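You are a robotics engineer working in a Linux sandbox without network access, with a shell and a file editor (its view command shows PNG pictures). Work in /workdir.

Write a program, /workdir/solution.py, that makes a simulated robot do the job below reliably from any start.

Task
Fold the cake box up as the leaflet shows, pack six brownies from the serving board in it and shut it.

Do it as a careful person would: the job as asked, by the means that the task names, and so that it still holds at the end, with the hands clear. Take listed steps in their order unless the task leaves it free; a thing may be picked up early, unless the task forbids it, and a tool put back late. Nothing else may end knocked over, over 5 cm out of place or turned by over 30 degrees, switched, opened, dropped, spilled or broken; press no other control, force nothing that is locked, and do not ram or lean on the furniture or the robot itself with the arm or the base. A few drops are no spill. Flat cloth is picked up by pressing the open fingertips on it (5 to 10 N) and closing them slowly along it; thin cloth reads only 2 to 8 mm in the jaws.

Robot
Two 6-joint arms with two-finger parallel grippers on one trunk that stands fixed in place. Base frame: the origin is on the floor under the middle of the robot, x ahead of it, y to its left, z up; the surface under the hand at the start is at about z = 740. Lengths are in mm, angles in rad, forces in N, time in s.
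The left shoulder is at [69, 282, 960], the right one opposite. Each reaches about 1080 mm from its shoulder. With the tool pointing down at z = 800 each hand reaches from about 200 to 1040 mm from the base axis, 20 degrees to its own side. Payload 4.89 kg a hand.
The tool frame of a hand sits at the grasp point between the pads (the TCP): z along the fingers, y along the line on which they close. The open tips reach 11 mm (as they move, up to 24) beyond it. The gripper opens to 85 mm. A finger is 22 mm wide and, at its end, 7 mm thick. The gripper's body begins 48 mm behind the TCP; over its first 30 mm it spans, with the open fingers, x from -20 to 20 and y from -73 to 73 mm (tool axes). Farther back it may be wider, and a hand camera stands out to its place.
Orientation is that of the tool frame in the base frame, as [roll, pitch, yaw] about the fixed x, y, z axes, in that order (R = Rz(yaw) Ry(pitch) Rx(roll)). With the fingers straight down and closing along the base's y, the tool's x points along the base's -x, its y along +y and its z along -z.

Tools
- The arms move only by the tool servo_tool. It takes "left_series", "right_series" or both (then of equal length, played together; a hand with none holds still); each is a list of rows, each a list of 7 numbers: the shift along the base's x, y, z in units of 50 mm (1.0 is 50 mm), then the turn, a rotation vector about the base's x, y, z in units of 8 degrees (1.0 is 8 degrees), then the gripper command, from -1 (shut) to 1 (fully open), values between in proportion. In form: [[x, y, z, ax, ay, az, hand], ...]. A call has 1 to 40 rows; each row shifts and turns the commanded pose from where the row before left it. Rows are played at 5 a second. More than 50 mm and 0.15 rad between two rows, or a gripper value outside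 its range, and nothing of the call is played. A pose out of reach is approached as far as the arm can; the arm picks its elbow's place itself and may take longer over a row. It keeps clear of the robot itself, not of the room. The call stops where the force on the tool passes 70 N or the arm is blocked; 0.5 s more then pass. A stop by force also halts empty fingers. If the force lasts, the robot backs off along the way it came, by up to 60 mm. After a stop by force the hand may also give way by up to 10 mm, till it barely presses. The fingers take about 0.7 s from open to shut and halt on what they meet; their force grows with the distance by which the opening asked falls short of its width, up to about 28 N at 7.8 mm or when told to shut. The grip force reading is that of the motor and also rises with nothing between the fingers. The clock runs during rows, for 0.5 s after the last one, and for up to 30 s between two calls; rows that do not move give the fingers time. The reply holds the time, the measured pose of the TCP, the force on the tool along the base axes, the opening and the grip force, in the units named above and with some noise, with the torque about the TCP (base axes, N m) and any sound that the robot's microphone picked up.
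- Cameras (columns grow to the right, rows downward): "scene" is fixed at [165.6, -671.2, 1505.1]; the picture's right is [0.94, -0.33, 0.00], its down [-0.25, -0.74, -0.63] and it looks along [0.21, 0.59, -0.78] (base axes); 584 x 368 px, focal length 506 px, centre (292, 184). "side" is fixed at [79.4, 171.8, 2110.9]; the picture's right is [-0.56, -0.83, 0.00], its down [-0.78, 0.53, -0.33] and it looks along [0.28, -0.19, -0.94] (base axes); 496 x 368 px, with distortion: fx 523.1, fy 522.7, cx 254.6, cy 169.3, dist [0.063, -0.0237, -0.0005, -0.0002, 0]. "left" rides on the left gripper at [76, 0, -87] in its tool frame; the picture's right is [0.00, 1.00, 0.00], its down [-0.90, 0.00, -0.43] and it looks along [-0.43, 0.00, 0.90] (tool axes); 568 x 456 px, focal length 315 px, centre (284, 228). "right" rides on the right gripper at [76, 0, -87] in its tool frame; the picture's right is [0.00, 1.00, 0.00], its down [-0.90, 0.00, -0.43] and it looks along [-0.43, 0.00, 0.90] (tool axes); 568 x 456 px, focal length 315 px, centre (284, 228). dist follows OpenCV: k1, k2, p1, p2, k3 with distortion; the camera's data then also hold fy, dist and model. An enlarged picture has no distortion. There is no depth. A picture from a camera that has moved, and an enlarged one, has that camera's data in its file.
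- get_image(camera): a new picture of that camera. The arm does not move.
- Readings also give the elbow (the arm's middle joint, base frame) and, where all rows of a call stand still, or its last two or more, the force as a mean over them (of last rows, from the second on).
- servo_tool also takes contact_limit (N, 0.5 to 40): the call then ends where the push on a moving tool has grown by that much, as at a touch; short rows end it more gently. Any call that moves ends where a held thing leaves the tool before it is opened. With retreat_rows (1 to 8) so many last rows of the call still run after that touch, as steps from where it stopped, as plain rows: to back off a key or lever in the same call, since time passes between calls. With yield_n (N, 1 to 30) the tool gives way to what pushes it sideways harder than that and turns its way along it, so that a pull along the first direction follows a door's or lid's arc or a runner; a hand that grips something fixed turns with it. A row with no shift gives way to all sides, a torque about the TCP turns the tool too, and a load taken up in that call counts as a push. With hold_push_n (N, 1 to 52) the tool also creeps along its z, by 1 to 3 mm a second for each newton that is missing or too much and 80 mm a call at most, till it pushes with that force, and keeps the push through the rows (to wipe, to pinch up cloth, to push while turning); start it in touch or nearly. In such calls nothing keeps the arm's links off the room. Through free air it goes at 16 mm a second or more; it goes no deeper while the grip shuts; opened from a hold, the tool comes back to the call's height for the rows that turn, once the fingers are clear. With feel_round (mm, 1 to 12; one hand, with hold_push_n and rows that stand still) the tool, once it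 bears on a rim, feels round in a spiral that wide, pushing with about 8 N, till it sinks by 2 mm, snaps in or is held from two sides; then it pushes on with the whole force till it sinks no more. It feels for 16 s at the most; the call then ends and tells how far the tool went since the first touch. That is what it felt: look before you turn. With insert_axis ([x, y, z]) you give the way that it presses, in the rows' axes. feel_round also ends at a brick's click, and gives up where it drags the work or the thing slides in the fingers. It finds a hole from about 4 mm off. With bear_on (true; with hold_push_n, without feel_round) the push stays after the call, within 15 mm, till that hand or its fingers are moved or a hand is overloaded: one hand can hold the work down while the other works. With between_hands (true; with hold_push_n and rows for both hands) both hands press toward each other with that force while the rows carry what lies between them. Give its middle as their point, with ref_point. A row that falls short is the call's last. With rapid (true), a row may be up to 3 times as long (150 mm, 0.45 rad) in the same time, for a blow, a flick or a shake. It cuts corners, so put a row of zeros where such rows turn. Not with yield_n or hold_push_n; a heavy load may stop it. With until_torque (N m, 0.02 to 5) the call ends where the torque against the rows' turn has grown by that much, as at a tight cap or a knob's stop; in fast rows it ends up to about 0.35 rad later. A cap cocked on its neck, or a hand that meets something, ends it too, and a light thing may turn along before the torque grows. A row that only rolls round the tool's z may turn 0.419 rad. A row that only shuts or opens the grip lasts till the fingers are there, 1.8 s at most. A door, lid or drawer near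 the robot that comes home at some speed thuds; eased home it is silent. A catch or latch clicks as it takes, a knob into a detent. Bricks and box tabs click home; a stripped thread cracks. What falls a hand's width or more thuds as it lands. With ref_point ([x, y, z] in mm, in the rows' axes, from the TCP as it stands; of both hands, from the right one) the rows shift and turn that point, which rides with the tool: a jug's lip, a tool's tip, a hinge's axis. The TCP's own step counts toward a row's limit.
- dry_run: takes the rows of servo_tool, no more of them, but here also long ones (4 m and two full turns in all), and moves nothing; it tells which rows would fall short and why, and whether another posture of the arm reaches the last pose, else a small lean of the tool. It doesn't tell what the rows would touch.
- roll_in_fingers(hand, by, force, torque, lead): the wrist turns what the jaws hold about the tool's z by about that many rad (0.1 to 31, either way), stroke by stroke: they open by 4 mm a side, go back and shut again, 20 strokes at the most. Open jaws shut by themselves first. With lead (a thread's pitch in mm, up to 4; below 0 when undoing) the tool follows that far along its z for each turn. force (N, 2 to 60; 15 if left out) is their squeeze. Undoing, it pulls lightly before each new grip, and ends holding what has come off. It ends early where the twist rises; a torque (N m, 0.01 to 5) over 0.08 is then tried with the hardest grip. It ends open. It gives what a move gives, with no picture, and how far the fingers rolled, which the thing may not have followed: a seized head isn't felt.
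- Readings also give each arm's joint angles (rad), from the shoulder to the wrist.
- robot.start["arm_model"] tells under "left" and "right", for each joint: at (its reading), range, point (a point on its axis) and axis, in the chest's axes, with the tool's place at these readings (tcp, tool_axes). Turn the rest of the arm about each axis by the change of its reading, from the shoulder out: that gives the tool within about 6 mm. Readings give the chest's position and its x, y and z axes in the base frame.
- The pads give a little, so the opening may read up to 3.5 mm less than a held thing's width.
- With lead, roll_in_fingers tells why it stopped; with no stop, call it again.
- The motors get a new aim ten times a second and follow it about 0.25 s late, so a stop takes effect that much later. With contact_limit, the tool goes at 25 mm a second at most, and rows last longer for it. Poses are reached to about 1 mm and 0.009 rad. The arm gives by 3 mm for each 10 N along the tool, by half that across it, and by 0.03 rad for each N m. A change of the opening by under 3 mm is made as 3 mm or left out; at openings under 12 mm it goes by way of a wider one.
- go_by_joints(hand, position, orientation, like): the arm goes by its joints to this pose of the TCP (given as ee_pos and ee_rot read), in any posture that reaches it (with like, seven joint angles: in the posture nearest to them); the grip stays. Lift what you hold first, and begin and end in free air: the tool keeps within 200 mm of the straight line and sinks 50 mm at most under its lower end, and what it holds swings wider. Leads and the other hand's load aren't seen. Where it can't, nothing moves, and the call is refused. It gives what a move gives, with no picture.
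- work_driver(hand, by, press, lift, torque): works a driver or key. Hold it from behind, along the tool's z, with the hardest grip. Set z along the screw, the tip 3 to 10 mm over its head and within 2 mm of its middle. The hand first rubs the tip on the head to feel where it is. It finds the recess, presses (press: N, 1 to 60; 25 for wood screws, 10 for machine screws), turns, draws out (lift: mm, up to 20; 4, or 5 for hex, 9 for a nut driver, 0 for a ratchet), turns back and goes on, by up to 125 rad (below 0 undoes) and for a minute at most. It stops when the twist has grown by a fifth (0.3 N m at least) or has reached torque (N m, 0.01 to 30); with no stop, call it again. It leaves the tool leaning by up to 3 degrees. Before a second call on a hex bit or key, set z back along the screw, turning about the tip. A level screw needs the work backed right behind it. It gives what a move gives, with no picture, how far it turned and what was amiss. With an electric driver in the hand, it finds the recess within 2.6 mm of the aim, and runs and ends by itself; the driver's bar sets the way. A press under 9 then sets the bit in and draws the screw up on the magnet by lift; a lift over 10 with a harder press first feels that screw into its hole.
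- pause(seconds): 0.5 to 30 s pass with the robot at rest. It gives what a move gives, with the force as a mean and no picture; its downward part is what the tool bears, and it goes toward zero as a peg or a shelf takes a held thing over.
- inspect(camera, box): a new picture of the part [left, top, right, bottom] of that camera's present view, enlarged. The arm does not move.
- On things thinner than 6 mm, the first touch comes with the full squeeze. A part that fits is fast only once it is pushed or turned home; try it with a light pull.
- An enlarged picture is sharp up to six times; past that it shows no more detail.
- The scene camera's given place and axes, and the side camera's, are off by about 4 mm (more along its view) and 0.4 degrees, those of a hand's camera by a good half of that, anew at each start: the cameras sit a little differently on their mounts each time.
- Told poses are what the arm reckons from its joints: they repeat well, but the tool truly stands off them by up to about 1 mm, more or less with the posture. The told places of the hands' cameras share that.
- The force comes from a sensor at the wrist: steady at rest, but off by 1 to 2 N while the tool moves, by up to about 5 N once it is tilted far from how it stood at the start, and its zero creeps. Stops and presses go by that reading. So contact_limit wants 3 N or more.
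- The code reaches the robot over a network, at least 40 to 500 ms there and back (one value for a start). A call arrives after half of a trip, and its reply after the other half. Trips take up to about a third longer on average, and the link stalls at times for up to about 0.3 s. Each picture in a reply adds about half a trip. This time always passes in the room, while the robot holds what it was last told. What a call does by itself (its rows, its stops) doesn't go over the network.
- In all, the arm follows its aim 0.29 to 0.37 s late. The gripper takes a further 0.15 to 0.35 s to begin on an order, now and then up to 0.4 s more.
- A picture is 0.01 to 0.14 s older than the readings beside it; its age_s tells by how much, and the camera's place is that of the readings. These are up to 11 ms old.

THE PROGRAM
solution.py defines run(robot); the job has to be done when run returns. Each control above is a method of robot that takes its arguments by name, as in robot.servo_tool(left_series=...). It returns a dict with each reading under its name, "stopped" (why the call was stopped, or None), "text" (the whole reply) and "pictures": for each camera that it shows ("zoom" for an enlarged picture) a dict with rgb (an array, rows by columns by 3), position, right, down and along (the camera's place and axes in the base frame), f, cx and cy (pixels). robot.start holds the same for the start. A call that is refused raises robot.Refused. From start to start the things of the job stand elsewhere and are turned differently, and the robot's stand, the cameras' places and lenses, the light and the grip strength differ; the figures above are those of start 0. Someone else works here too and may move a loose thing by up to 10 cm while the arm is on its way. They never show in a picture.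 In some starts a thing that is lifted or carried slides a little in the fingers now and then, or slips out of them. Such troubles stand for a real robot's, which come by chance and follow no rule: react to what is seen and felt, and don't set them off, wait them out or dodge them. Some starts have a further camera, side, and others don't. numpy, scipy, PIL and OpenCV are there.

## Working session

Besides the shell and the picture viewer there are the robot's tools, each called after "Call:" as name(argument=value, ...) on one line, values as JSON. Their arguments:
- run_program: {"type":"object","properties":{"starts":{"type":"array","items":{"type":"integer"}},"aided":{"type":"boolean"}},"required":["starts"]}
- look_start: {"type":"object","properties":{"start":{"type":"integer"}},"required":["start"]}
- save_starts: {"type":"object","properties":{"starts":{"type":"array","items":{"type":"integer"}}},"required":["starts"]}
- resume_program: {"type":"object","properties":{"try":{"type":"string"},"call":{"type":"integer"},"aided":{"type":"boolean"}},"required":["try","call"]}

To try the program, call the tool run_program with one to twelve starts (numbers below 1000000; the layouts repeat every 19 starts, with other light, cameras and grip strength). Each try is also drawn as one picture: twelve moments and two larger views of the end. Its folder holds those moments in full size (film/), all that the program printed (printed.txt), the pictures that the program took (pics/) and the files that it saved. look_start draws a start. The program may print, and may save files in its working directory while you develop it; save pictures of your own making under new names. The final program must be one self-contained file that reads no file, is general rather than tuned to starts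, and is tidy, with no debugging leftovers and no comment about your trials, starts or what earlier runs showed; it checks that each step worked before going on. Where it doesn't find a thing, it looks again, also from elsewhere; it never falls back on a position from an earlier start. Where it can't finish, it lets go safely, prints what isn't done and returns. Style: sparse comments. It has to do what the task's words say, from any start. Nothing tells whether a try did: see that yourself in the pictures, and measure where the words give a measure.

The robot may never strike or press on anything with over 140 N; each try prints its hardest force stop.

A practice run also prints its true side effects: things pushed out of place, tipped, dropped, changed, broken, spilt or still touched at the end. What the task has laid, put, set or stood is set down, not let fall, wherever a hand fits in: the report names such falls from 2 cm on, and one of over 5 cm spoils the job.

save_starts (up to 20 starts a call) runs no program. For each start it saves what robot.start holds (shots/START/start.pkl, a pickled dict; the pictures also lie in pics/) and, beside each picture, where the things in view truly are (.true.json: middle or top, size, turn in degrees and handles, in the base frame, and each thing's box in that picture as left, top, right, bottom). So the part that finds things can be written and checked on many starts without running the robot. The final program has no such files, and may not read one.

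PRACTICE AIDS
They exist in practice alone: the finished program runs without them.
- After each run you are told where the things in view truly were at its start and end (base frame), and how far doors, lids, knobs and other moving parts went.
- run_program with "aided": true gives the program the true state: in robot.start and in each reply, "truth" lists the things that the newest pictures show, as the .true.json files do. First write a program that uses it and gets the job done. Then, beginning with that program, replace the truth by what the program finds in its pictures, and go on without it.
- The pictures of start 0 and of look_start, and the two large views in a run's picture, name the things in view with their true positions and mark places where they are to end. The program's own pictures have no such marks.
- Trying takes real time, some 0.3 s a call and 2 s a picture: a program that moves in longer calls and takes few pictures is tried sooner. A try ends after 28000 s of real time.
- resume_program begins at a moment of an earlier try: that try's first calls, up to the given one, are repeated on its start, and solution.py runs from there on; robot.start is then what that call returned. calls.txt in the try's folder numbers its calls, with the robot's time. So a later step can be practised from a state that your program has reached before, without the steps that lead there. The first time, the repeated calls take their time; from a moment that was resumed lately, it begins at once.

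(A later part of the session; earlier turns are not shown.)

Call:
run_program(starts=[38,39,40,41,42,43,44,45,46,47], aided=true)

```text
start 38: the program ran to its end; ended at 572 s after 194 calls; force stops 0; side effects: brownie box is still touched; picture: runs/087_start38/film.png
truly, at the start (base frame, mm): cake box middle [374.0, -56.0, 742.0], turned 175.0 degrees; brownie middle [551.0, 113.0, 759.0], turned -96.0 degrees; cake box inside top [373.0, -57.0, 743.0], turned 175.0 degrees; brownie middle [552.0, 41.0, 759.0], turned -91.0 degrees; brownie middle [551.0, 185.0, 759.0], turned -89.0 degrees; brownie middle [545.0, -175.0, 759.0], turned -90.0 degrees; brownie middle [544.0, -31.0, 759.0], turned -87.0 degrees; brownie middle [544.0, -103.0, 759.0], turned -94.0 degrees; snowman head middle [553.0, 413.0, 767.0], turned -90.0 degrees; fir tree middle [649.0, 438.0, 790.0], turned -90.0 degrees; fence panel middle [605.0, 438.0, 766.0], turned -90.0 degrees; leaflet middle [737.0, -6.0, 873.0], turned -89.0 degrees; snowman body middle [553.0, 463.0, 766.0], turned -90.0 degrees; cake box left lid wing middle [446.0, -273.0, 741.0], turned to 0.0 degrees (shut 90.0, open 0.0); cake box left front ear middle [484.0, 42.0, 742.0], turned to -0.0 degrees (shut 90.0, open 0.0); candy stick middle [553.0, 511.0, 776.0], turned -90.0 degrees
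truly, at the end (base frame, mm): cake box middle [353.0, 59.0, 741.0], turned 179.0 degrees; brownie middle [551.0, 113.0, 759.0], turned -96.0 degrees; cake box inside top [353.0, 57.0, 743.0], turned 179.0 degrees; brownie middle [552.0, 41.0, 759.0], turned -91.0 degrees; brownie middle [551.0, 185.0, 759.0], turned -89.0 degrees; brownie middle [545.0, -175.0, 759.0], turned -90.0 degrees; brownie middle [544.0, -31.0, 759.0], turned -87.0 degrees; brownie middle [544.0, -103.0, 759.0], turned -94.0 degrees; cake box back wall middle [351.0, -47.0, 742.0], turned to 0.6 degrees (shut 90.0, open 0.0); cake box left back ear middle [412.0, -28.0, 762.0], turned to 81.8 degrees (shut 90.0, open 0.0); cake box right back ear middle [291.0, -27.0, 761.0], turned to 81.3 degrees (shut 90.0, open 0.0); cake box inner wall middle [354.0, 151.0, 785.0], turned to 70.5 degrees (shut 90.0, open 0.0); cake box wall top middle [354.0, 170.0, 776.0], turned to 39.9 degrees (shut 90.0, open 0.0); cake box front wall middle [354.0, 158.0, 757.0], turned to 51.8 degrees (shut 90.0, open 0.0); cake box left side middle [435.0, 58.0, 761.0], turned to 86.6 degrees (shut 90.0, open 0.0); cake box right side middle [271.0, 60.0, 761.0], turned to 88.0 degrees (shut 90.0, open 0.0)
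truly, parts that move: cake box left lid wing turns from 90 (shut) to 0 (open) degrees: 0 at the start, 0 to 0 on the way, 0 at the end; cake box left front ear turns from 90 (shut) to 0 (open) degrees: -0 at the start, -33.1 to 155 on the way, 86.8 at the end; cake box inner wall turns from 90 (shut) to 0 (open) degrees: 0 at the start, -1.1 to 119.9 on the way, 70.5 at the end; cake box wall top turns from 90 (shut) to 0 (open) degrees: 0 at the start, 0 to 100.9 on the way, 39.9 at the end; cake box lid turns from 90 (shut) to 0 (open) degrees: 0.1 at the start, -0.4 to 0.2 on the way, -0.4 at the end; cake box lid flap turns from 90 (shut) to 0 (open) degrees: -0 at the start, -0 to -0 on the way, -0 at the end; cake box left back ear turns from 90 (shut) to 0 (open) degrees: 0 at the start, -33.1 to 157.9 on the way, 81.8 at the end; cake box back wall turns from 90 (shut) to 0 (open) degrees: -0.1 at the start, -0.3 to 1.3 on the way, 0.6 at the end
FAIL Stuck('the tabs did not click into their slots') call 194 bw=1 fw=52 inw=70 Lbe=82 Ls=87 Rbe=81 Rs=88 wtop=40 [('roll_front', 865)]

start 39: the program ran to its end; ended at 896 s after 321 calls; force stops 0; side effects: none; picture: runs/087_start39/film.png
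truly, at the start (base frame, mm): cake box middle [567.0, 21.0, 742.0], turned -50.0 degrees; brownie middle [810.0, 8.0, 759.0], turned -135.0 degrees; cake box inside top [569.0, 22.0, 743.0], turned -50.0 degrees; brownie middle [623.0, -212.0, 759.0], turned -129.0 degrees; brownie middle [854.0, 64.0, 759.0], turned -128.0 degrees; brownie middle [713.0, -99.0, 759.0], turned -126.0 degrees; brownie middle [765.0, -49.0, 759.0], turned -130.0 degrees; brownie middle [668.0, -156.0, 759.0], turned -133.0 degrees; cake box left lid wing middle [670.0, 225.0, 741.0], turned to 0.0 degrees (shut 90.0, open 0.0); cake box lid middle [727.0, 153.0, 741.0], turned to 0.1 degrees (shut 90.0, open 0.0); cake box lid flap middle [801.0, 215.0, 741.0], turned to 0.0 degrees (shut 90.0, open 0.0); cake box left back ear middle [584.0, 166.0, 742.0], turned to 0.0 degrees (shut 90.0, open 0.0); cake box right front ear middle [549.0, -125.0, 742.0], turned to -0.0 degrees (shut 90.0, open 0.0); cake box back wall middle [649.0, 89.0, 742.0], turned to -0.1 degrees (shut 90.0, open 0.0); cake box right lid wing middle [788.0, 84.0, 741.0], turned to 0.0 degrees (shut 90.0, open 0.0); cake box inner wall middle [450.0, -76.0, 742.0], turned to 0.0 degrees (shut 90.0, open 0.0)
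truly, at the end (base frame, mm): cake box middle [602.0, 59.0, 741.0], turned -38.0 degrees; brownie middle [548.0, 66.0, 754.0], turned -128.0 degrees; cake box inside top [603.0, 60.0, 743.0], turned -38.0 degrees; brownie middle [585.0, 38.0, 754.0], turned -128.0 degrees; brownie middle [620.0, 10.0, 754.0], turned -128.0 degrees; brownie middle [585.0, 113.0, 754.0], turned -128.0 degrees; brownie middle [621.0, 85.0, 754.0], turned -128.0 degrees; brownie middle [656.0, 56.0, 754.0], turned -128.0 degrees; cake box left back ear middle [607.0, 162.0, 761.0], turned to 89.2 degrees (shut 90.0, open 0.0); leaflet middle [820.0, -332.0, 873.0], turned -131.0 degrees; cake box left lid wing middle [545.0, 110.0, 765.0], turned to 92.6 degrees (shut 90.0, open 0.0); cake box left side middle [537.0, 110.0, 761.0], turned to 89.1 degrees (shut 90.0, open 0.0)
truly, parts that move: cake box left lid wing turns from 90 (shut) to 0 (open) degrees: 0 at the start, 0 to 172 on the way, 92.6 at the end; cake box lid turns from 90 (shut) to 0 (open) degrees: 0.1 at the start, -0.6 to 93.8 on the way, 93.8 at the end; cake box lid flap turns from 90 (shut) to 0 (open) degrees: 0 at the start, 0 to 96.9 on the way, 85.4 at the end; cake box left back ear turns from 90 (shut) to 0 (open) degrees: 0 at the start, -27.8 to 157.6 on the way, 89.2 at the end; cake box right front ear turns from 90 (shut) to 0 (open) degrees: -0 at the start, -59.9 to 159.1 on the way, 89.5 at the end; cake box back wall turns from 90 (shut) to 0 (open) degrees: -0.1 at the start, -0.1 to 90.6 on the way, 86.8 at the end; cake box right lid wing turns from 90 (shut) to 0 (open) degrees: 0 at the start, 0 to 172 on the way, 92.3 at the end; cake box inner wall turns from 90 (shut) to 0 (open) degrees: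 0 at the start, 0 to 109.7 on the way, 88.8 at the end
LAST 7 shutting call 321 t896 Lbe=89 Llidwg=93 Ls=89

start 40: the program ran to its end; ended at 981 s after 373 calls; force stops 0; side effects: none; picture: runs/087_start40/film.png
truly, at the start (base frame, mm): cake box middle [568.0, 36.0, 741.0], turned 102.0 degrees; brownie middle [892.0, 58.0, 759.0], turned -134.0 degrees; cake box inside top [566.0, 36.0, 743.0], turned 102.0 degrees; brownie middle [791.0, -45.0, 759.0], turned -136.0 degrees; brownie middle [842.0, 7.0, 759.0], turned -141.0 degrees; brownie middle [734.0, -89.0, 759.0], turned -132.0 degrees; brownie middle [632.0, -191.0, 759.0], turned -135.0 degrees; brownie middle [683.0, -140.0, 759.0], turned -139.0 degrees; cake box right front ear middle [652.0, 157.0, 741.0], turned to 0.0 degrees (shut 90.0, open 0.0); leaflet middle [938.0, -201.0, 873.0], turned -129.0 degrees; cake box right side middle [547.0, 136.0, 741.0], turned to 0.0 degrees (shut 90.0, open 0.0); cake box inner wall middle [716.0, 67.0, 741.0], turned to -0.0 degrees (shut 90.0, open 0.0); cake box wall top middle [694.0, 63.0, 741.0], turned to -0.0 degrees (shut 90.0, open 0.0); cake box front wall middle [672.0, 58.0, 741.0], turned to -0.0 degrees (shut 90.0, open 0.0); serving board middle [764.0, -68.0, 744.0], turned -137.0 degrees; cake box left side middle [588.0, -63.0, 741.0], turned to 0.0 degrees (shut 90.0, open 0.0)
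truly, at the end (base frame, mm): cake box middle [659.0, 100.0, 741.0], turned 134.0 degrees; brownie middle [649.0, 155.0, 754.0], turned -137.0 degrees; cake box inside top [658.0, 99.0, 743.0], turned 134.0 degrees; brownie middle [682.0, 122.0, 754.0], turned -137.0 degrees; brownie middle [713.0, 88.0, 754.0], turned -137.0 degrees; brownie middle [604.0, 112.0, 754.0], turned -137.0 degrees; brownie middle [637.0, 79.0, 754.0], turned -137.0 degrees; brownie middle [669.0, 45.0, 754.0], turned -137.0 degrees; cake box lid flap middle [624.0, 67.0, 939.0], turned to 16.1 degrees (shut 90.0, open 0.0); cake box lid middle [599.0, 42.0, 850.0], turned to 56.3 degrees (shut 90.0, open 0.0); cake box left lid wing middle [663.0, -3.0, 847.0], turned to 90.0 degrees (shut 90.0, open 0.0); cake box right lid wing middle [556.0, 108.0, 847.0], turned to 89.9 degrees (shut 90.0, open 0.0); cake box wall top middle [720.0, 158.0, 780.0], turned to 94.7 degrees (shut 90.0, open 0.0); cake box left side middle [715.0, 42.0, 761.0], turned to 91.9 degrees (shut 90.0, open 0.0); cake box inner wall middle [717.0, 155.0, 761.0], turned to 84.2 degrees (shut 90.0, open 0.0); cake box right side middle [603.0, 159.0, 761.0], turned to 91.9 degrees (shut 90.0, open 0.0)
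truly, parts that move: cake box right front ear turns from 90 (shut) to 0 (open) degrees: 0 at the start, -62.3 to 158.5 on the way, 89.5 at the end; cake box right side turns from 90 (shut) to 0 (open) degrees: 0 at the start, 0 to 155.7 on the way, 91.9 at the end; cake box inner wall turns from 90 (shut) to 0 (open) degrees: -0 at the start, -2 to 108.8 on the way, 84.2 at the end; cake box wall top turns from 90 (shut) to 0 (open) degrees: -0 at the start, -0 to 105.5 on the way, 94.7 at the end; cake box front wall turns from 90 (shut) to 0 (open) degrees: -0 at the start, -0.1 to 90.6 on the way, 89.3 at the end; cake box left side turns from 90 (shut) to 0 (open) degrees: 0 at the start, 0 to 145.8 on the way, 91.9 at the end; cake box left front ear turns from 90 (shut) to 0 (open) degrees: -0 at the start, -26.5 to 160.4 on the way, 89.5 at the end; cake box left back ear turns from 90 (shut) to 0 (open) degrees: 0 at the start, -26.5 to 155.2 on the way, 89.3 at the end
FAIL Stuck('the lid did not stay shut') call 373 inw=84 Llidwg=90 Ls=92 lid=56 lidflap=16 Rlidwg=90 Rs=92 wtop=95 [('shut', 1066)]

start 41: the program ran to its end; ended at 826 s after 314 calls; force stops 0; side effects: none; picture: runs/087_start41/film.png
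truly, at the start (base frame, mm): cake box middle [659.0, 134.0, 741.0], turned 113.0 degrees; brownie middle [728.0, -92.0, 759.0], turned -136.0 degrees; cake box inside top [658.0, 133.0, 743.0], turned 113.0 degrees; brownie middle [671.0, -136.0, 759.0], turned -132.0 degrees; brownie middle [779.0, -40.0, 759.0], turned -141.0 degrees; brownie middle [569.0, -238.0, 759.0], turned -135.0 degrees; brownie middle [620.0, -187.0, 759.0], turned -139.0 degrees; brownie middle [830.0, 11.0, 759.0], turned -134.0 degrees; cake box back wall middle [562.0, 93.0, 741.0], turned to -0.0 degrees (shut 90.0, open 0.0); cake box right back ear middle [523.0, 186.0, 741.0], turned to 0.0 degrees (shut 90.0, open 0.0); cake box lid middle [469.0, 53.0, 741.0], turned to 0.0 degrees (shut 90.0, open 0.0); cake box right lid wing middle [430.0, 137.0, 741.0], turned to 0.0 degrees (shut 90.0, open 0.0); cake box right side middle [620.0, 227.0, 741.0], turned to 0.0 degrees (shut 90.0, open 0.0); cake box left back ear middle [602.0, 0.0, 741.0], turned to 0.0 degrees (shut 90.0, open 0.0); cake box left lid wing middle [502.0, -32.0, 741.0], turned to 0.0 degrees (shut 90.0, open 0.0); cake box left side middle [699.0, 41.0, 741.0], turned to 0.0 degrees (shut 90.0, open 0.0)
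truly, at the end (base frame, mm): cake box middle [649.0, 108.0, 741.0], turned 134.0 degrees; brownie middle [638.0, 160.0, 754.0], turned -136.0 degrees; cake box inside top [648.0, 107.0, 743.0], turned 134.0 degrees; brownie middle [670.0, 128.0, 754.0], turned -136.0 degrees; brownie middle [702.0, 96.0, 754.0], turned -136.0 degrees; brownie middle [595.0, 119.0, 754.0], turned -136.0 degrees; brownie middle [627.0, 85.0, 754.0], turned -136.0 degrees; brownie middle [660.0, 53.0, 754.0], turned -136.0 degrees; cake box right side middle [592.0, 166.0, 761.0], turned to 89.1 degrees (shut 90.0, open 0.0)
truly, parts that move: cake box back wall turns from 90 (shut) to 0 (open) degrees: -0 at the start, -0.5 to 90.6 on the way, 86.8 at the end; cake box right back ear turns from 90 (shut) to 0 (open) degrees: 0 at the start, -46.9 to 158.1 on the way, 89.2 at the end; cake box lid turns from 90 (shut) to 0 (open) degrees: 0 at the start, -0.6 to 93.9 on the way, 93.9 at the end; cake box right lid wing turns from 90 (shut) to 0 (open) degrees: 0 at the start, 0 to 172 on the way, 91.7 at the end; cake box right side turns from 90 (shut) to 0 (open) degrees: 0 at the start, 0 to 151.3 on the way, 89.1 at the end; cake box left back ear turns from 90 (shut) to 0 (open) degrees: 0 at the start, -25.6 to 155.1 on the way, 89.2 at the end; cake box left lid wing turns from 90 (shut) to 0 (open) degrees: 0 at the start, 0 to 172 on the way, 92 at the end; cake box left side turns from 90 (shut) to 0 (open) degrees: 0 at the start, 0 to 145.6 on the way, 89.1 at the end
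LAST 7 shutting call 314 t826 Rs=89

start 42: the program ran to its end; ended at 0 s after 0 calls; force stops 0; side effects: none; picture: runs/087_start42/film.png
truly, at the start (base frame, mm): cake box middle [506.0, -77.0, 741.0], turned 174.0 degrees; brownie middle [724.0, 91.0, 759.0], turned -87.0 degrees; cake box inside top [506.0, -79.0, 743.0], turned 174.0 degrees; brownie middle [760.0, -194.0, 759.0], turned -81.0 degrees; brownie middle [735.0, 20.0, 759.0], turned -82.0 degrees; brownie middle [713.0, 163.0, 759.0], turned -80.0 degrees; brownie middle [738.0, -52.0, 759.0], turned -78.0 degrees; brownie middle [749.0, -123.0, 759.0], turned -85.0 degrees; cake box left lid wing middle [577.0, -295.0, 741.0], turned to 0.0 degrees (shut 90.0, open 0.0); cake box left back ear middle [596.0, -192.0, 741.0], turned to 0.0 degrees (shut 90.0, open 0.0); cake box inner wall middle [521.0, 74.0, 741.0], turned to 0.0 degrees (shut 90.0, open 0.0); cake box wall top middle [519.0, 51.0, 741.0], turned to 0.0 degrees (shut 90.0, open 0.0); cake box lid middle [486.0, -284.0, 741.0], turned to 0.0 degrees (shut 90.0, open 0.0); cake box front wall middle [517.0, 28.0, 741.0], turned to -0.0 degrees (shut 90.0, open 0.0); cake box lid flap middle [476.0, -380.0, 741.0], turned to 0.0 degrees (shut 90.0, open 0.0); cake box left front ear middle [617.0, 20.0, 741.0], turned to 0.0 degrees (shut 90.0, open 0.0)
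truly, at the end (base frame, mm): cake box middle [506.0, -77.0, 741.0], turned 174.0 degrees; brownie middle [724.0, 91.0, 759.0], turned -87.0 degrees; cake box inside top [506.0, -79.0, 743.0], turned 174.0 degrees; brownie middle [760.0, -194.0, 759.0], turned -81.0 degrees; brownie middle [735.0, 20.0, 759.0], turned -82.0 degrees; brownie middle [713.0, 163.0, 759.0], turned -80.0 degrees; brownie middle [738.0, -52.0, 759.0], turned -78.0 degrees; brownie middle [749.0, -123.0, 759.0], turned -85.0 degrees; cake box left lid wing middle [577.0, -295.0, 741.0], turned to 0.0 degrees (shut 90.0, open 0.0); cake box left back ear middle [596.0, -192.0, 741.0], turned to 0.0 degrees (shut 90.0, open 0.0); cake box inner wall middle [521.0, 74.0, 741.0], turned to 0.0 degrees (shut 90.0, open 0.0); cake box wall top middle [519.0, 51.0, 741.0], turned to 0.0 degrees (shut 90.0, open 0.0); cake box lid middle [486.0, -284.0, 741.0], turned to 0.0 degrees (shut 90.0, open 0.0); cake box front wall middle [517.0, 28.0, 741.0], turned to -0.0 degrees (shut 90.0, open 0.0); cake box lid flap middle [476.0, -380.0, 741.0], turned to 0.0 degrees (shut 90.0, open 0.0); cake box left front ear middle [617.0, 20.0, 741.0], turned to 0.0 degrees (shut 90.0, open 0.0)
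truly, parts that move: cake box left lid wing turns from 90 (shut) to 0 (open) degrees: 0 at the start, 0 to 0 on the way, 0 at the end; cake box left back ear turns from 90 (shut) to 0 (open) degrees: 0 at the start, 0 to 0 on the way, 0 at the end; cake box inner wall turns from 90 (shut) to 0 (open) degrees: 0 at the start, 0 to 0 on the way, 0 at the end; cake box wall top turns from 90 (shut) to 0 (open) degrees: 0 at the start, 0 to 0 on the way, 0 at the end; cake box lid turns from 90 (shut) to 0 (open) degrees: 0 at the start, 0 to 0 on the way, 0 at the end; cake box front wall turns from 90 (shut) to 0 (open) degrees: -0 at the start, -0 to -0 on the way, -0 at the end; cake box lid flap turns from 90 (shut) to 0 (open) degrees: 0 at the start, 0 to 0 on the way, 0 at the end; cake box left front ear turns from 90 (shut) to 0 (open) degrees: 0 at the start, 0 to 0 on the way, 0 at the end
FAIL Stuck('the left arm has no room for a move') call 0  [('survey', 592), ('travel', 299), ('move', 244)]

start 43: the program ran to its end; ended at 993 s after 352 calls; force stops 0; side effects: none; picture: runs/087_start43/film.png
truly, at the start (base frame, mm): cake box middle [694.0, 187.0, 741.0], turned 137.0 degrees; brownie middle [669.0, -123.0, 759.0], turned -137.0 degrees; cake box inside top [693.0, 186.0, 743.0], turned 137.0 degrees; brownie middle [821.0, 31.0, 759.0], turned -139.0 degrees; brownie middle [869.0, 84.0, 759.0], turned -132.0 degrees; brownie middle [620.0, -176.0, 759.0], turned -133.0 degrees; brownie middle [717.0, -69.0, 759.0], turned -130.0 degrees; brownie middle [772.0, -22.0, 759.0], turned -134.0 degrees; cake box right front ear middle [692.0, 335.0, 741.0], turned to 0.0 degrees (shut 90.0, open 0.0); cake box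 right side middle [619.0, 256.0, 741.0], turned to 0.0 degrees (shut 90.0, open 0.0); cake box front wall middle [766.0, 266.0, 741.0], turned to -0.0 degrees (shut 90.0, open 0.0); cake box wall top middle [781.0, 283.0, 741.0], turned to 0.0 degrees (shut 90.0, open 0.0); cake box inner wall middle [796.0, 299.0, 741.0], turned to 0.0 degrees (shut 90.0, open 0.0); cake box right back ear middle [548.0, 178.0, 741.0], turned to 0.0 degrees (shut 90.0, open 0.0); cake box lid flap middle [489.0, -37.0, 741.0], turned to 0.0 degrees (shut 90.0, open 0.0); cake box left lid wing middle [620.0, -29.0, 741.0], turned to 0.0 degrees (shut 90.0, open 0.0)
truly, at the end (base frame, mm): cake box middle [642.0, 129.0, 741.0], turned 138.0 degrees; brownie middle [628.0, 181.0, 754.0], turned -132.0 degrees; cake box inside top [641.0, 127.0, 743.0], turned 138.0 degrees; brownie middle [662.0, 151.0, 754.0], turned -132.0 degrees; brownie middle [695.0, 120.0, 754.0], turned -132.0 degrees; brownie middle [587.0, 137.0, 754.0], turned -132.0 degrees; brownie middle [622.0, 107.0, 754.0], turned -132.0 degrees; brownie middle [656.0, 76.0, 754.0], turned -132.0 degrees; cake box right front ear middle [655.0, 229.0, 761.0], turned to 89.5 degrees (shut 90.0, open 0.0); cake box right side middle [581.0, 184.0, 761.0], turned to 89.2 degrees (shut 90.0, open 0.0); cake box right lid wing middle [582.0, 176.0, 764.0], turned to 92.5 degrees (shut 90.0, open 0.0)
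truly, parts that move: cake box right front ear turns from 90 (shut) to 0 (open) degrees: 0 at the start, -45.5 to 158.6 on the way, 89.5 at the end; cake box right side turns from 90 (shut) to 0 (open) degrees: 0 at the start, 0 to 151.1 on the way, 89.2 at the end; cake box front wall turns from 90 (shut) to 0 (open) degrees: -0 at the start, -0.1 to 90.6 on the way, 89.2 at the end; cake box wall top turns from 90 (shut) to 0 (open) degrees: 0 at the start, 0 to 101.9 on the way, 90.4 at the end; cake box inner wall turns from 90 (shut) to 0 (open) degrees: 0 at the start, -2.7 to 109.7 on the way, 88.6 at the end; cake box right back ear turns from 90 (shut) to 0 (open) degrees: 0 at the start, -45.5 to 159 on the way, 89.3 at the end; cake box lid flap turns from 90 (shut) to 0 (open) degrees: 0 at the start, 0 to 102.4 on the way, 85.1 at the end; cake box left lid wing turns from 90 (shut) to 0 (open) degrees: 0 at the start, 0 to 172 on the way, 92.9 at the end
LAST 7 shutting call 352 t993 Rfe=90 Rlidwg=92 Rs=89

start 44: the program ran to its end; ended at 929 s after 351 calls; force stops 0; side effects: none; picture: runs/087_start44/film.png
truly, at the start (base frame, mm): cake box middle [414.0, 48.0, 741.0], turned 153.0 degrees; brownie middle [651.0, 30.0, 759.0], turned -86.0 degrees; cake box inside top [413.0, 46.0, 743.0], turned 153.0 degrees; brownie middle [644.0, 102.0, 759.0], turned -91.0 degrees; brownie middle [649.0, -42.0, 759.0], turned -82.0 degrees; brownie middle [636.0, 173.0, 759.0], turned -84.0 degrees; brownie middle [656.0, -114.0, 759.0], turned -89.0 degrees; brownie middle [664.0, -186.0, 759.0], turned -85.0 degrees; snowman head middle [653.0, 413.0, 767.0], turned -90.0 degrees; fir tree middle [749.0, 438.0, 790.0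], turned -90.0 degrees; snowman body middle [653.0, 463.0, 766.0], turned -90.0 degrees; fence panel middle [705.0, 438.0, 766.0], turned -90.0 degrees; wafer roll middle [595.0, 485.0, 762.0], turned 0.0 degrees; candy stick middle [653.0, 511.0, 776.0], turned -90.0 degrees; slotted rack middle [665.0, 485.0, 750.0], turned -90.0 degrees; leaflet middle [850.0, -49.0, 873.0], turned -92.0 degrees
truly, at the end (base frame, mm): cake box middle [458.0, -6.0, 741.0], turned -175.0 degrees; brownie middle [409.0, 18.0, 754.0], turned -85.0 degrees; cake box inside top [458.0, -7.0, 743.0], turned -175.0 degrees; brownie middle [455.0, 23.0, 754.0], turned -85.0 degrees; brownie middle [501.0, 27.0, 754.0], turned -85.0 degrees; brownie middle [507.0, -32.0, 754.0], turned -84.0 degrees; brownie middle [415.0, -42.0, 754.0], turned -84.0 degrees; brownie middle [461.0, -37.0, 754.0], turned -84.0 degrees; wafer roll middle [595.0, 485.0, 762.0], turned 0.0 degrees; snowman body middle [653.0, 463.0, 766.0], turned -90.0 degrees; cake box wall top middle [450.0, 77.0, 781.0], turned to 90.6 degrees (shut 90.0, open 0.0); candy stick middle [653.0, 511.0, 776.0], turned -90.0 degrees; cake box back wall middle [466.0, -93.0, 761.0], turned to 86.8 degrees (shut 90.0, open 0.0); cake box right back ear middle [407.0, -94.0, 761.0], turned to 89.2 degrees (shut 90.0, open 0.0); cake box front wall middle [450.0, 81.0, 761.0], turned to 89.2 degrees (shut 90.0, open 0.0); cake box left front ear middle [508.0, 83.0, 761.0], turned to 89.5 degrees (shut 90.0, open 0.0)
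truly, parts that move: cake box inner wall turns from 90 (shut) to 0 (open) degrees: 0 at the start, -1.8 to 115.2 on the way, 88.3 at the end; cake box right front ear turns from 90 (shut) to 0 (open) degrees: 0 at the start, -30.6 to 158.9 on the way, 89.5 at the end; cake box wall top turns from 90 (shut) to 0 (open) degrees: 0 at the start, 0 to 106 on the way, 90.6 at the end; cake box left lid wing turns from 90 (shut) to 0 (open) degrees: 0 at the start, 0 to 172 on the way, 92.5 at the end; cake box lid flap turns from 90 (shut) to 0 (open) degrees: 0 at the start, 0 to 105.8 on the way, 85.3 at the end; cake box back wall turns from 90 (shut) to 0 (open) degrees: -0 at the start, -0.1 to 90.6 on the way, 86.8 at the end; cake box left back ear turns from 90 (shut) to 0 (open) degrees: 0 at the start, -31.9 to 159.6 on the way, 89.2 at the end; cake box lid turns from 90 (shut) to 0 (open) degrees: 0 at the start, -0.6 to 93.9 on the way, 93.9 at the end
LAST 7 shutting call 351 t929 bw=87 fw=89 Rbe=89 wtop=91

start 45: the program ran to its end; ended at 396 s after 143 calls; force stops 1, the hardest at 70 N; side effects: brownie box is still touched; picture: runs/087_start45/film.png
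truly, at the start (base frame, mm): cake box middle [604.0, 63.0, 742.0], turned -51.0 degrees; brownie middle [644.0, -217.0, 759.0], turned -133.0 degrees; cake box inside top [606.0, 64.0, 743.0], turned -51.0 degrees; brownie middle [599.0, -274.0, 759.0], turned -129.0 degrees; brownie middle [740.0, -110.0, 759.0], turned -130.0 degrees; brownie middle [830.0, 3.0, 759.0], turned -128.0 degrees; brownie middle [785.0, -54.0, 759.0], turned -135.0 degrees; brownie middle [689.0, -161.0, 759.0], turned -126.0 degrees; leaflet middle [821.0, -295.0, 873.0], turned -137.0 degrees; cake box left lid wing middle [709.0, 267.0, 741.0], turned to 0.0 degrees (shut 90.0, open 0.0); cake box left back ear middle [622.0, 208.0, 742.0], turned to 0.0 degrees (shut 90.0, open 0.0); cake box lid middle [765.0, 194.0, 741.0], turned to 0.1 degrees (shut 90.0, open 0.0); cake box back wall middle [687.0, 130.0, 742.0], turned to -0.1 degrees (shut 90.0, open 0.0); cake box lid flap middle [839.0, 255.0, 741.0], turned to 0.0 degrees (shut 90.0, open 0.0); cake box left side middle [540.0, 141.0, 742.0], turned to -0.0 degrees (shut 90.0, open 0.0); cake box right lid wing middle [825.0, 125.0, 741.0], turned to 0.0 degrees (shut 90.0, open 0.0)
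truly, at the end (base frame, mm): cake box middle [573.0, 0.0, 741.0], turned -38.0 degrees; brownie middle [644.0, -217.0, 759.0], turned -133.0 degrees; cake box inside top [574.0, 1.0, 743.0], turned -38.0 degrees; brownie middle [599.0, -274.0, 759.0], turned -129.0 degrees; brownie middle [740.0, -110.0, 759.0], turned -130.0 degrees; brownie middle [830.0, 3.0, 759.0], turned -128.0 degrees; brownie middle [785.0, -54.0, 759.0], turned -135.0 degrees; brownie middle [689.0, -161.0, 759.0], turned -126.0 degrees; cake box back wall middle [638.0, 84.0, 742.0], turned to 1.5 degrees (shut 90.0, open 0.0); cake box right back ear middle [676.0, 30.0, 763.0], turned to 79.8 degrees (shut 90.0, open 0.0); cake box left back ear middle [577.0, 106.0, 763.0], turned to 82.6 degrees (shut 90.0, open 0.0); cake box inner wall middle [510.0, -81.0, 790.0], turned to 60.5 degrees (shut 90.0, open 0.0); cake box wall top middle [502.0, -91.0, 773.0], turned to 28.2 degrees (shut 90.0, open 0.0); cake box right side middle [639.0, -52.0, 761.0], turned to 82.5 degrees (shut 90.0, open 0.0); cake box left side middle [507.0, 51.0, 761.0], turned to 83.3 degrees (shut 90.0, open 0.0); cake box front wall middle [511.0, -79.0, 756.0], turned to 45.6 degrees (shut 90.0, open 0.0)
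truly, parts that move: cake box left lid wing turns from 90 (shut) to 0 (open) degrees: 0 at the start, 0 to 0 on the way, 0 at the end; cake box left back ear turns from 90 (shut) to 0 (open) degrees: 0 at the start, -25 to 160.3 on the way, 82.6 at the end; cake box lid turns from 90 (shut) to 0 (open) degrees: 0.1 at the start, -0.4 to 0.2 on the way, -0.3 at the end; cake box back wall turns from 90 (shut) to 0 (open) degrees: -0.1 at the start, -0.2 to 16.2 on the way, 1.5 at the end; cake box lid flap turns from 90 (shut) to 0 (open) degrees: 0 at the start, 0 to 0 on the way, 0 at the end; cake box left side turns from 90 (shut) to 0 (open) degrees: -0 at the start, -0 to 145.2 on the way, 83.3 at the end; cake box right lid wing turns from 90 (shut) to 0 (open) degrees: 0 at the start, 0 to 0 on the way, 0 at the end; cake box right front ear turns from 90 (shut) to 0 (open) degrees: -0 at the start, -64.4 to 99.3 on the way, 86.5 at the end
FAIL Stuck('the right hand was stopped: stopped in row 4 (left hand): the force on the tool passed its limit at 70 N (the readings are from after the stop); the commanded pose is now the measured one') call 143 bw=2 fw=46 inw=60 Lbe=83 Ls=83 Rbe=80 Rs=82 wtop=28 [('roll_front', 861), ('move', 245), ('play', 268)]

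start 46: the program ran to its end; ended at 827 s after 314 calls; force stops 0; side effects: none; picture: runs/087_start46/film.png
truly, at the start (base frame, mm): cake box middle [618.0, 30.0, 741.0], turned 125.0 degrees; brownie middle [895.0, 16.0, 759.0], turned -133.0 degrees; cake box inside top [616.0, 29.0, 743.0], turned 125.0 degrees; brownie middle [845.0, -36.0, 759.0], turned -140.0 degrees; brownie middle [739.0, -134.0, 759.0], turned -131.0 degrees; brownie middle [639.0, -238.0, 759.0], turned -134.0 degrees; brownie middle [795.0, -88.0, 759.0], turned -135.0 degrees; brownie middle [689.0, -186.0, 759.0], turned -138.0 degrees; cake box right side middle [560.0, 113.0, 741.0], turned to 0.0 degrees (shut 90.0, open 0.0); cake box right front ear middle [649.0, 174.0, 741.0], turned to 0.0 degrees (shut 90.0, open 0.0); cake box right back ear middle [473.0, 53.0, 741.0], turned to 0.0 degrees (shut 90.0, open 0.0); cake box front wall middle [705.0, 90.0, 741.0], turned to -0.0 degrees (shut 90.0, open 0.0); cake box back wall middle [530.0, -31.0, 741.0], turned to -0.0 degrees (shut 90.0, open 0.0); cake box wall top middle [724.0, 103.0, 741.0], turned to 0.0 degrees (shut 90.0, open 0.0); cake box inner wall middle [742.0, 116.0, 741.0], turned to 0.0 degrees (shut 90.0, open 0.0); leaflet middle [885.0, -269.0, 873.0], turned -134.0 degrees
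truly, at the end (base frame, mm): cake box middle [685.0, 83.0, 741.0], turned 136.0 degrees; brownie middle [673.0, 135.0, 754.0], turned -135.0 degrees; cake box inside top [684.0, 82.0, 743.0], turned 136.0 degrees; brownie middle [705.0, 103.0, 754.0], turned -135.0 degrees; brownie middle [740.0, 73.0, 754.0], turned -135.0 degrees; brownie middle [632.0, 94.0, 754.0], turned -134.0 degrees; brownie middle [664.0, 63.0, 754.0], turned -134.0 degrees; brownie middle [698.0, 30.0, 754.0], turned -134.0 degrees
truly, parts that move: cake box right side turns from 90 (shut) to 0 (open) degrees: 0 at the start, 0 to 149.4 on the way, 89.2 at the end; cake box right front ear turns from 90 (shut) to 0 (open) degrees: 0 at the start, -38.9 to 156.4 on the way, 89.5 at the end; cake box right back ear turns from 90 (shut) to 0 (open) degrees: 0 at the start, -38.9 to 160.4 on the way, 89.2 at the end; cake box front wall turns from 90 (shut) to 0 (open) degrees: -0 at the start, -0.1 to 90.7 on the way, 89.2 at the end; cake box back wall turns from 90 (shut) to 0 (open) degrees: -0 at the start, -0.1 to 90.6 on the way, 86.8 at the end; cake box wall top turns from 90 (shut) to 0 (open) degrees: 0 at the start, 0 to 104.6 on the way, 91.9 at the end; cake box inner wall turns from 90 (shut) to 0 (open) degrees: 0 at the start, -1.9 to 109.6 on the way, 87.1 at the end; cake box left lid wing turns from 90 (shut) to 0 (open) degrees: 0 at the start, 0 to 172 on the way, 91.8 at the end
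LAST 7 shutting call 314 t827

start 47: the program ran to its end; ended at 317 s after 102 calls; force stops 0; side effects: brownie box is still touched; picture: runs/087_start47/film.png
truly, at the start (base frame, mm): cake box middle [500.0, 1.0, 741.0], turned 141.0 degrees; brownie middle [531.0, -291.0, 759.0], turned -136.0 degrees; cake box inside top [499.0, 0.0, 743.0], turned 141.0 degrees; brownie middle [692.0, -147.0, 759.0], turned -137.0 degrees; brownie middle [583.0, -240.0, 759.0], turned -140.0 degrees; brownie middle [796.0, -47.0, 759.0], turned -135.0 degrees; brownie middle [744.0, -97.0, 759.0], turned -142.0 degrees; brownie middle [634.0, -190.0, 759.0], turned -133.0 degrees; cake box front wall middle [568.0, 84.0, 741.0], turned to -0.0 degrees (shut 90.0, open 0.0); cake box wall top middle [582.0, 101.0, 741.0], turned to 0.0 degrees (shut 90.0, open 0.0); cake box inner wall middle [596.0, 119.0, 741.0], turned to 0.0 degrees (shut 90.0, open 0.0); cake box right front ear middle [490.0, 148.0, 741.0], turned to 0.0 degrees (shut 90.0, open 0.0); cake box left front ear middle [646.0, 21.0, 741.0], turned to 0.0 degrees (shut 90.0, open 0.0); cake box right side middle [422.0, 65.0, 741.0], turned to 0.0 degrees (shut 90.0, open 0.0); cake box left side middle [579.0, -63.0, 741.0], turned to 0.0 degrees (shut 90.0, open 0.0); cake box back wall middle [433.0, -81.0, 741.0], turned to -0.0 degrees (shut 90.0, open 0.0)
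truly, at the end (base frame, mm): cake box middle [660.0, 91.0, 741.0], turned 133.0 degrees; brownie middle [531.0, -291.0, 759.0], turned -136.0 degrees; cake box inside top [659.0, 90.0, 743.0], turned 133.0 degrees; brownie middle [692.0, -147.0, 759.0], turned -137.0 degrees; brownie middle [583.0, -240.0, 759.0], turned -140.0 degrees; brownie middle [796.0, -47.0, 759.0], turned -135.0 degrees; brownie middle [744.0, -97.0, 759.0], turned -142.0 degrees; brownie middle [634.0, -190.0, 759.0], turned -133.0 degrees; cake box front wall middle [738.0, 164.0, 742.0], turned to 0.2 degrees (shut 90.0, open 0.0); cake box wall top middle [754.0, 180.0, 742.0], turned to -0.0 degrees (shut 90.0, open 0.0); cake box inner wall middle [771.0, 195.0, 742.0], turned to -0.0 degrees (shut 90.0, open 0.0); cake box right side middle [603.0, 153.0, 761.0], turned to 82.8 degrees (shut 90.0, open 0.0); cake box right front ear middle [672.0, 232.0, 759.0], turned to -27.3 degrees (shut 90.0, open 0.0); cake box left side middle [718.0, 30.0, 761.0], turned to 81.6 degrees (shut 90.0, open 0.0); cake box left front ear middle [800.0, 98.0, 760.0], turned to -15.3 degrees (shut 90.0, open 0.0); cake box right back ear middle [558.0, 80.0, 763.0], turned to 91.4 degrees (shut 90.0, open 0.0)
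truly, parts that move: cake box front wall turns from 90 (shut) to 0 (open) degrees: -0 at the start, -0 to 0.4 on the way, 0.2 at the end; cake box wall top turns from 90 (shut) to 0 (open) degrees: 0 at the start, 0 to 0 on the way, -0 at the end; cake box inner wall turns from 90 (shut) to 0 (open) degrees: 0 at the start, 0 to 0 on the way, -0 at the end; cake box right front ear turns from 90 (shut) to 0 (open) degrees: 0 at the start, -54.1 to 0 on the way, -27.3 at the end; cake box left front ear turns from 90 (shut) to 0 (open) degrees: 0 at the start, -31.5 to 0.4 on the way, -15.3 at the end; cake box right side turns from 90 (shut) to 0 (open) degrees: 0 at the start, 0 to 153.3 on the way, 82.8 at the end; cake box left side turns from 90 (shut) to 0 (open) degrees: 0 at the start, 0 to 147.4 on the way, 81.6 at the end; cake box back wall turns from 90 (shut) to 0 (open) degrees: -0 at the start, -0.3 to 0.5 on the way, 0 at the end
FAIL Stuck('an ear did not turn in') call 102 Lfe=-15 Ls=82 Rbe=91 Rfe=-27 Rs=83 [('fold_ears', 800)]
```

```bash
cd /workdir/runs; cut -c1-150 087_start38/log.txt | awk '/DONE 2/{f=1} f' | head -90
```

```text
DONE 2 the ears call 121 t335 Lbe=82 Lfe=81 Ls=87 Rbe=82 Rfe=84 Rs=88
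    128 l [ -40.1 -146.6   40.2] w84.0 g0.0 [-1.  1.  1.] inw=2 Lbe=82 Lfe=80 Ls=87 Rbe=82 wtop=14
    129 l [-39.8 -97.5  44.7] w84.5 g0.7 [-1.  2. -1.] fw=16 inw=4 Lbe=82 Lfe=80 Ls=87 Rbe=82 wtop=19
    130 l [ -39.7 -148.2   81.6] w84.0 g0.1 [-1.  2.  1.] inw=3 Lbe=82 Lfe=80 Ls=87 Rbe=82 Rs=88 wtop=14
    137 l [ -40.  -146.5   40.6] w84.0 g0.1 [-1.  2.  2.] fw=8 inw=3 Lbe=82 Lfe=80 Ls=87 Rbe=81 wtop=14
    138 l [-39.8 -92.3  47.2] w84.8 g2.9 [-1. -3. -0.] fw=24 inw=4 Lbe=82 Lfe=80 Ls=87 Rbe=81 wtop=17
    139 l [ -39.4 -108.9   32.1] w20.3 g1.4 [-1.  2. -1.] fw=38 inw=3 Lbe=82 Lfe=81 Ls=86 Rbe=81 wtop=14
    140 l [ -39.2 -114.2   25.2] w2.9 g40.2 [-2.  1.  1.] fw=39 inw=-1 Lbe=82 Lfe=81 Ls=86 Rbe=81 wtop=3
    141 l [ -39.3 -123.7    7.2] w3.2 g40.1 [ 2. -1. 10.] bw=1 fw=8 inw=4 Lbe=82 Lfe=81 Ls=85 Rbe=81 wtop=78
    142 l [ -39.8 -121.    16.3] w3.2 g39.7 [ 8. -9. 29.] fw=19 inw=8 Lbe=82 Lfe=89 Rbe=81 Rfe=84 wtop=101
    143 l [ -39.9 -110.9   33.1] w3.2 g40.5 [ 1.  2. -6.] bw=1 fw=47 inw=2 Lbe=82 Lfe=81 Ls=84 Rbe=81 wtop=50
    144 l [ -39.6 -110.4   36.8] w49.6 g0.1 [ 0. -0.  0.] bw=1 fw=26 inw=2 Lbe=82 Lfe=104 Ls=84 Rbe=81 wtop=54
    145 l [ -39.6 -110.5  101. ] w64.8 g0.0 [-0. -0.  0.] bw=1 inw=2 Lbe=82 Lfe=81 Ls=84 Rbe=81 Rs=87 wtop=54
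    146 l [   0.3 -136.    84.1] w84.0 g0.1 [-1.  1.  2.] bw=1 fw=26 inw=2 Lbe=82 Ls=84 Rbe=81 Rs=87 wtop=54
    147 l [  0.2 -60.7  58.9] w84.5 g3.3 [-1. -3. -1.] bw=1 fw=83 inw=2 Lbe=82 Lfe=88 Rbe=81 Rfe=88 wtop=54
    148 l [  0.  -77.   36.5] w46.4 g39.3 [  1. -15.   5.] bw=1 fw=64 inw=9 Lbe=82 Lfe=84 Rbe=81 Rfe=86 wtop=86
    149 l [ -0.3 -76.4  32.7] w44.5 g41.9 [  1. -14.  12.] fw=64 inw=16 Lbe=82 Lfe=87 Rbe=81 Rfe=87 wtop=90
    150 l [ -0.4 -74.3  25.8] w33.9 g37.2 [-1. -7.  7.] fw=75 inw=110 Lbe=82 Lfe=88 Rbe=81 Rfe=88 wtop=16
    151 l [ -0.  -75.4  16.3] w32.8 g13.1 [ 2. -7.  7.] fw=91 inw=60 Lbe=82 Lfe=90 Rbe=81 Rfe=90 wtop=8
    152 l [ -0.2 -80.5  14.5] w32.8 g11.6 [ 1. -4.  6.] fw=90 inw=61 Lbe=82 Lfe=90 Rbe=81 Rfe=90 wtop=19
    153 l [ -0.1 -82.5  14.9] w33.3 g30.0 [-1. -3.  4.] bw=1 fw=89 inw=62 Lbe=82 Lfe=89 Rbe=81 Rfe=89 wtop=19
    154 l [ -0.1 -84.1  14.6] w33.3 g30.8 [ 0. -1.  5.] bw=1 fw=87 inw=61 Lbe=82 Lfe=89 Rbe=81 Rfe=89 wtop=21
    155 l [  0.  -86.6  14.4] w33.3 g30.2 [ 2.  0. -0.] bw=1 fw=83 inw=59 Lbe=82 Lfe=89 Rbe=81 Rfe=89 wtop=26
    156 l [ -0. -89.  15.] w32.8 g29.0 [1. 2. 0.] bw=1 fw=79 inw=55 Lbe=82 Lfe=88 Rbe=81 Rfe=88 wtop=32
  STOP 157 stopped in row 22 (left hand): the held thing left the tool; the commanded pose is now the measured one
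    157 l [  0.2 -82.6  21.7] w30.4 g3.5 [-2. -1.  0.] bw=1 fw=71 inw=50 Lbe=82 Lfe=87 Rbe=81 Rfe=88 wtop=22
  STOP 158 stopped in row 3 (left hand): the held thing left the tool; the commanded pose is now the measured one
    159 l [  0.8 -83.4  70.2] w29.6 g0.1 [-0.  0.  0.] bw=1 fw=52 inw=49 Lbe=82 Lfe=84 Rbe=81 Rfe=85 wtop=31
    160 l [ -0.1 -81.7  70.4] w0.0 g35.7 [-0.  0.  0.] bw=1 fw=52 inw=49 Lbe=82 Lfe=84 Rbe=81 Rfe=85 wtop=31
    161 l [  0.1 -80.9  43.1] w0.0 g35.7 [0. 1. 1.] bw=1 fw=50 inw=76 Lbe=82 Lfe=86 Rbe=81 Rfe=86 wtop=48
    162 l [  0.6 -82.2  89.8] w0.0 g36.9 [0. 0. 0.] bw=1 fw=50 inw=60 Lbe=82 Ls=87 Rbe=81 Rs=88 wtop=40
    163 l [  -0.  -137.6   84. ] w84.0 g0.0 [-1.  2.  1.] bw=1 fw=50 inw=60 Lbe=82 Ls=87 Rbe=81 Rs=88 wtop=40
    164 l [ -0.  -61.5  58.5] w84.5 g1.8 [-1. -1. -1.] bw=1 fw=81 inw=60 Lbe=82 Lfe=88 Rbe=81 Rfe=88 wtop=40
    165 l [  0.4 -73.2  35.6] w38.7 g1.3 [-1. -1.  2.] bw=1 fw=81 inw=60 Lbe=82 Lfe=88 Rbe=81 Rfe=88 wtop=39
    166 l [  0.1 -73.6  28.9] w33.6 g1.7 [-1. -1.  1.] bw=1 fw=80 inw=70 Lbe=82 Lfe=88 Rbe=81 Rfe=88 wtop=48
    167 l [ -0.1 -73.7  23.7] w28.5 g0.7 [-0.  1.  3.] bw=1 fw=84 inw=82 Lbe=82 Lfe=89 Rbe=81 Rfe=89 wtop=53
    168 l [ -0.  -75.4  13.9] w32.0 g1.7 [-1. -1.  1.] bw=1 fw=86 inw=90 Lbe=82 Lfe=89 Rbe=81 Rfe=89 wtop=60
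  STOP 169 stopped in row 7 (left hand): the held thing left the tool; the commanded pose is now the measured one
    169 l [  0.1 -82.4  11.9] w29.1 g1.2 [-1.  2. -0.] bw=1 fw=89 inw=105 Lbe=82 Lfe=89 Rbe=81 Rfe=89 wtop=60
    170 l [ -0.2 -84.7  12.7] w25.9 g0.7 [1. 1. 0.] bw=1 fw=89 inw=108 Lbe=82 Lfe=90 Rbe=81 Rfe=90 wtop=64
    171 l [ -0.2 -86.3  12.5] w19.5 g1.2 [-0.  3. -2.] bw=1 fw=90 inw=112 Lbe=82 Lfe=90 Rbe=81 Rfe=90 wtop=68
    172 l [ -0.2 -86.4  13.3] w18.4 g20.7 [0. 9. 0.] bw=1 fw=91 inw=114 Lbe=82 Lfe=90 Rbe=81 Rfe=90 wtop=65
    173 l [  0.2 -86.4  14.5] w17.6 g44.1 [-1. 12. -2.] bw=1 fw=91 inw=120 Lbe=82 Lfe=90 Rbe=81 Rfe=90 wtop=60
    174 l [ -0.2 -83.   19. ] w28.5 g1.0 [-1.  2.  0.] bw=1 fw=88 inw=95 Lbe=82 Lfe=89 Rbe=81 Rfe=89 wtop=62
    175 l [  0.1 -83.5  69. ] w31.2 g0.0 [-0. -0.  0.] bw=1 fw=52 inw=69 Lbe=82 Lfe=84 Rbe=81 Rfe=85 wtop=40
    176 l [  0.1 -82.1  69.5] w0.0 g33.4 [-0.  0.  0.] bw=1 fw=52 inw=69 Lbe=82 Lfe=84 Rbe=81 Rfe=85 wtop=40
    177 l [ -0.1 -80.7  41.8] w0.0 g33.7 [0. 1. 2.] bw=1 fw=52 inw=81 Lbe=82 Lfe=87 Rbe=81 Rfe=87 wtop=45
    178 l [  0.6 -82.8  89.4] w0.0 g33.6 [-0.  1.  0.] bw=1 fw=51 inw=69 Lbe=82 Ls=87 Rbe=81 Rs=88 wtop=40
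    179 l [  -0.  -137.7   83.6] w84.0 g0.0 [-0.  2.  1.] bw=1 fw=51 inw=69 Lbe=82 Ls=87 Rbe=81 Rs=88 wtop=40
    180 l [ -0.3 -62.6  58.5] w84.5 g1.7 [ 0. -1. -1.] bw=1 fw=81 inw=69 Lbe=82 Lfe=88 Rbe=81 Rfe=88 wtop=40
    181 l [ -0.2 -74.2  35.5] w39.2 g1.6 [-0. -2.  3.] fw=81 inw=69 Lbe=82 Lfe=88 Rbe=81 Rfe=88 wtop=40
    182 l [ -0.1 -74.6  29. ] w34.4 g1.1 [-1. -0.  1.] fw=81 inw=73 Lbe=82 Lfe=88 Rbe=81 Rfe=88 wtop=45
    183 l [ -0.  -74.8  23.4] w28.5 g1.2 [ 1. -1.  2.] fw=84 inw=84 Lbe=82 Lfe=89 Rbe=81 Rfe=89 wtop=51
    184 l [  0.1 -76.2  13. ] w32.0 g1.7 [ 2. -2.  1.] fw=87 inw=93 Lbe=82 Lfe=89 Rbe=81 Rfe=89 wtop=55
    185 l [ -0.1 -84.   12.1] w30.4 g2.2 [1. 2. 2.] fw=89 inw=107 Lbe=82 Lfe=89 Rbe=81 Rfe=89 wtop=57
  STOP 186 stopped in row 6 (left hand): the held thing left the tool; the commanded pose is now the measured one
    186 l [  0.1 -86.4  11.2] w25.3 g1.2 [-2.  0. -1.] bw=1 fw=90 inw=115 Lbe=82 Lfe=90 Rbe=81 Rfe=90 wtop=58
  STOP 187 stopped in row 6 (left hand): the held thing left the tool; the commanded pose is now the measured one
    187 l [ -0.3 -87.5  13. ] w20.8 g3.6 [-0.  2.  0.] bw=1 fw=90 inw=116 Lbe=82 Lfe=90 Rbe=81 Rfe=90 wtop=64
    188 l [  0.2 -87.3  13.8] w19.5 g24.5 [-1.  8. -3.] bw=1 fw=91 inw=118 Lbe=82 Lfe=90 Rbe=81 Rfe=90 wtop=61
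    189 l [  0.1 -87.8  15.4] w19.2 g32.7 [-1. 15. -5.] bw=1 fw=91 inw=120 Lbe=82 Lfe=90 Rbe=81 Rfe=90 wtop=60
    190 l [ -0.  -83.1  20. ] w30.4 g0.8 [-0.  1.  2.] bw=1 fw=87 inw=92 Lbe=82 Lfe=89 Rbe=81 Rfe=89 wtop=60
    191 l [  0.9 -83.4  70.9] w30.4 g0.0 [ 0. -0.  0.] bw=1 fw=52 inw=70 Lbe=82 Lfe=84 Rbe=81 Rfe=85 wtop=40
    192 l [  0.5 -81.8  70.9] w0.0 g36.1 [0. 0. 0.] bw=1 fw=52 inw=70 Lbe=82 Lfe=84 Rbe=81 Rfe=85 wtop=40
    193 l [  0.5 -81.4  41.9] w0.0 g36.1 [-0. -0.  2.] bw=1 fw=52 inw=82 Lbe=82 Lfe=87 Rbe=81 Rfe=87 wtop=44
    194 l [  0.3 -82.1  90.6] w0.0 g36.2 [-0.  1.  1.] bw=1 fw=52 inw=70 Lbe=82 Ls=87 Rbe=81 Rs=88 wtop=40
FAIL Stuck('the tabs did not click into their slots') call 194 bw=1 fw=52 inw=70 Lbe=82 Ls=87 Rbe=81 Rs=88 wtop=40 [('roll_front', 865)]
```

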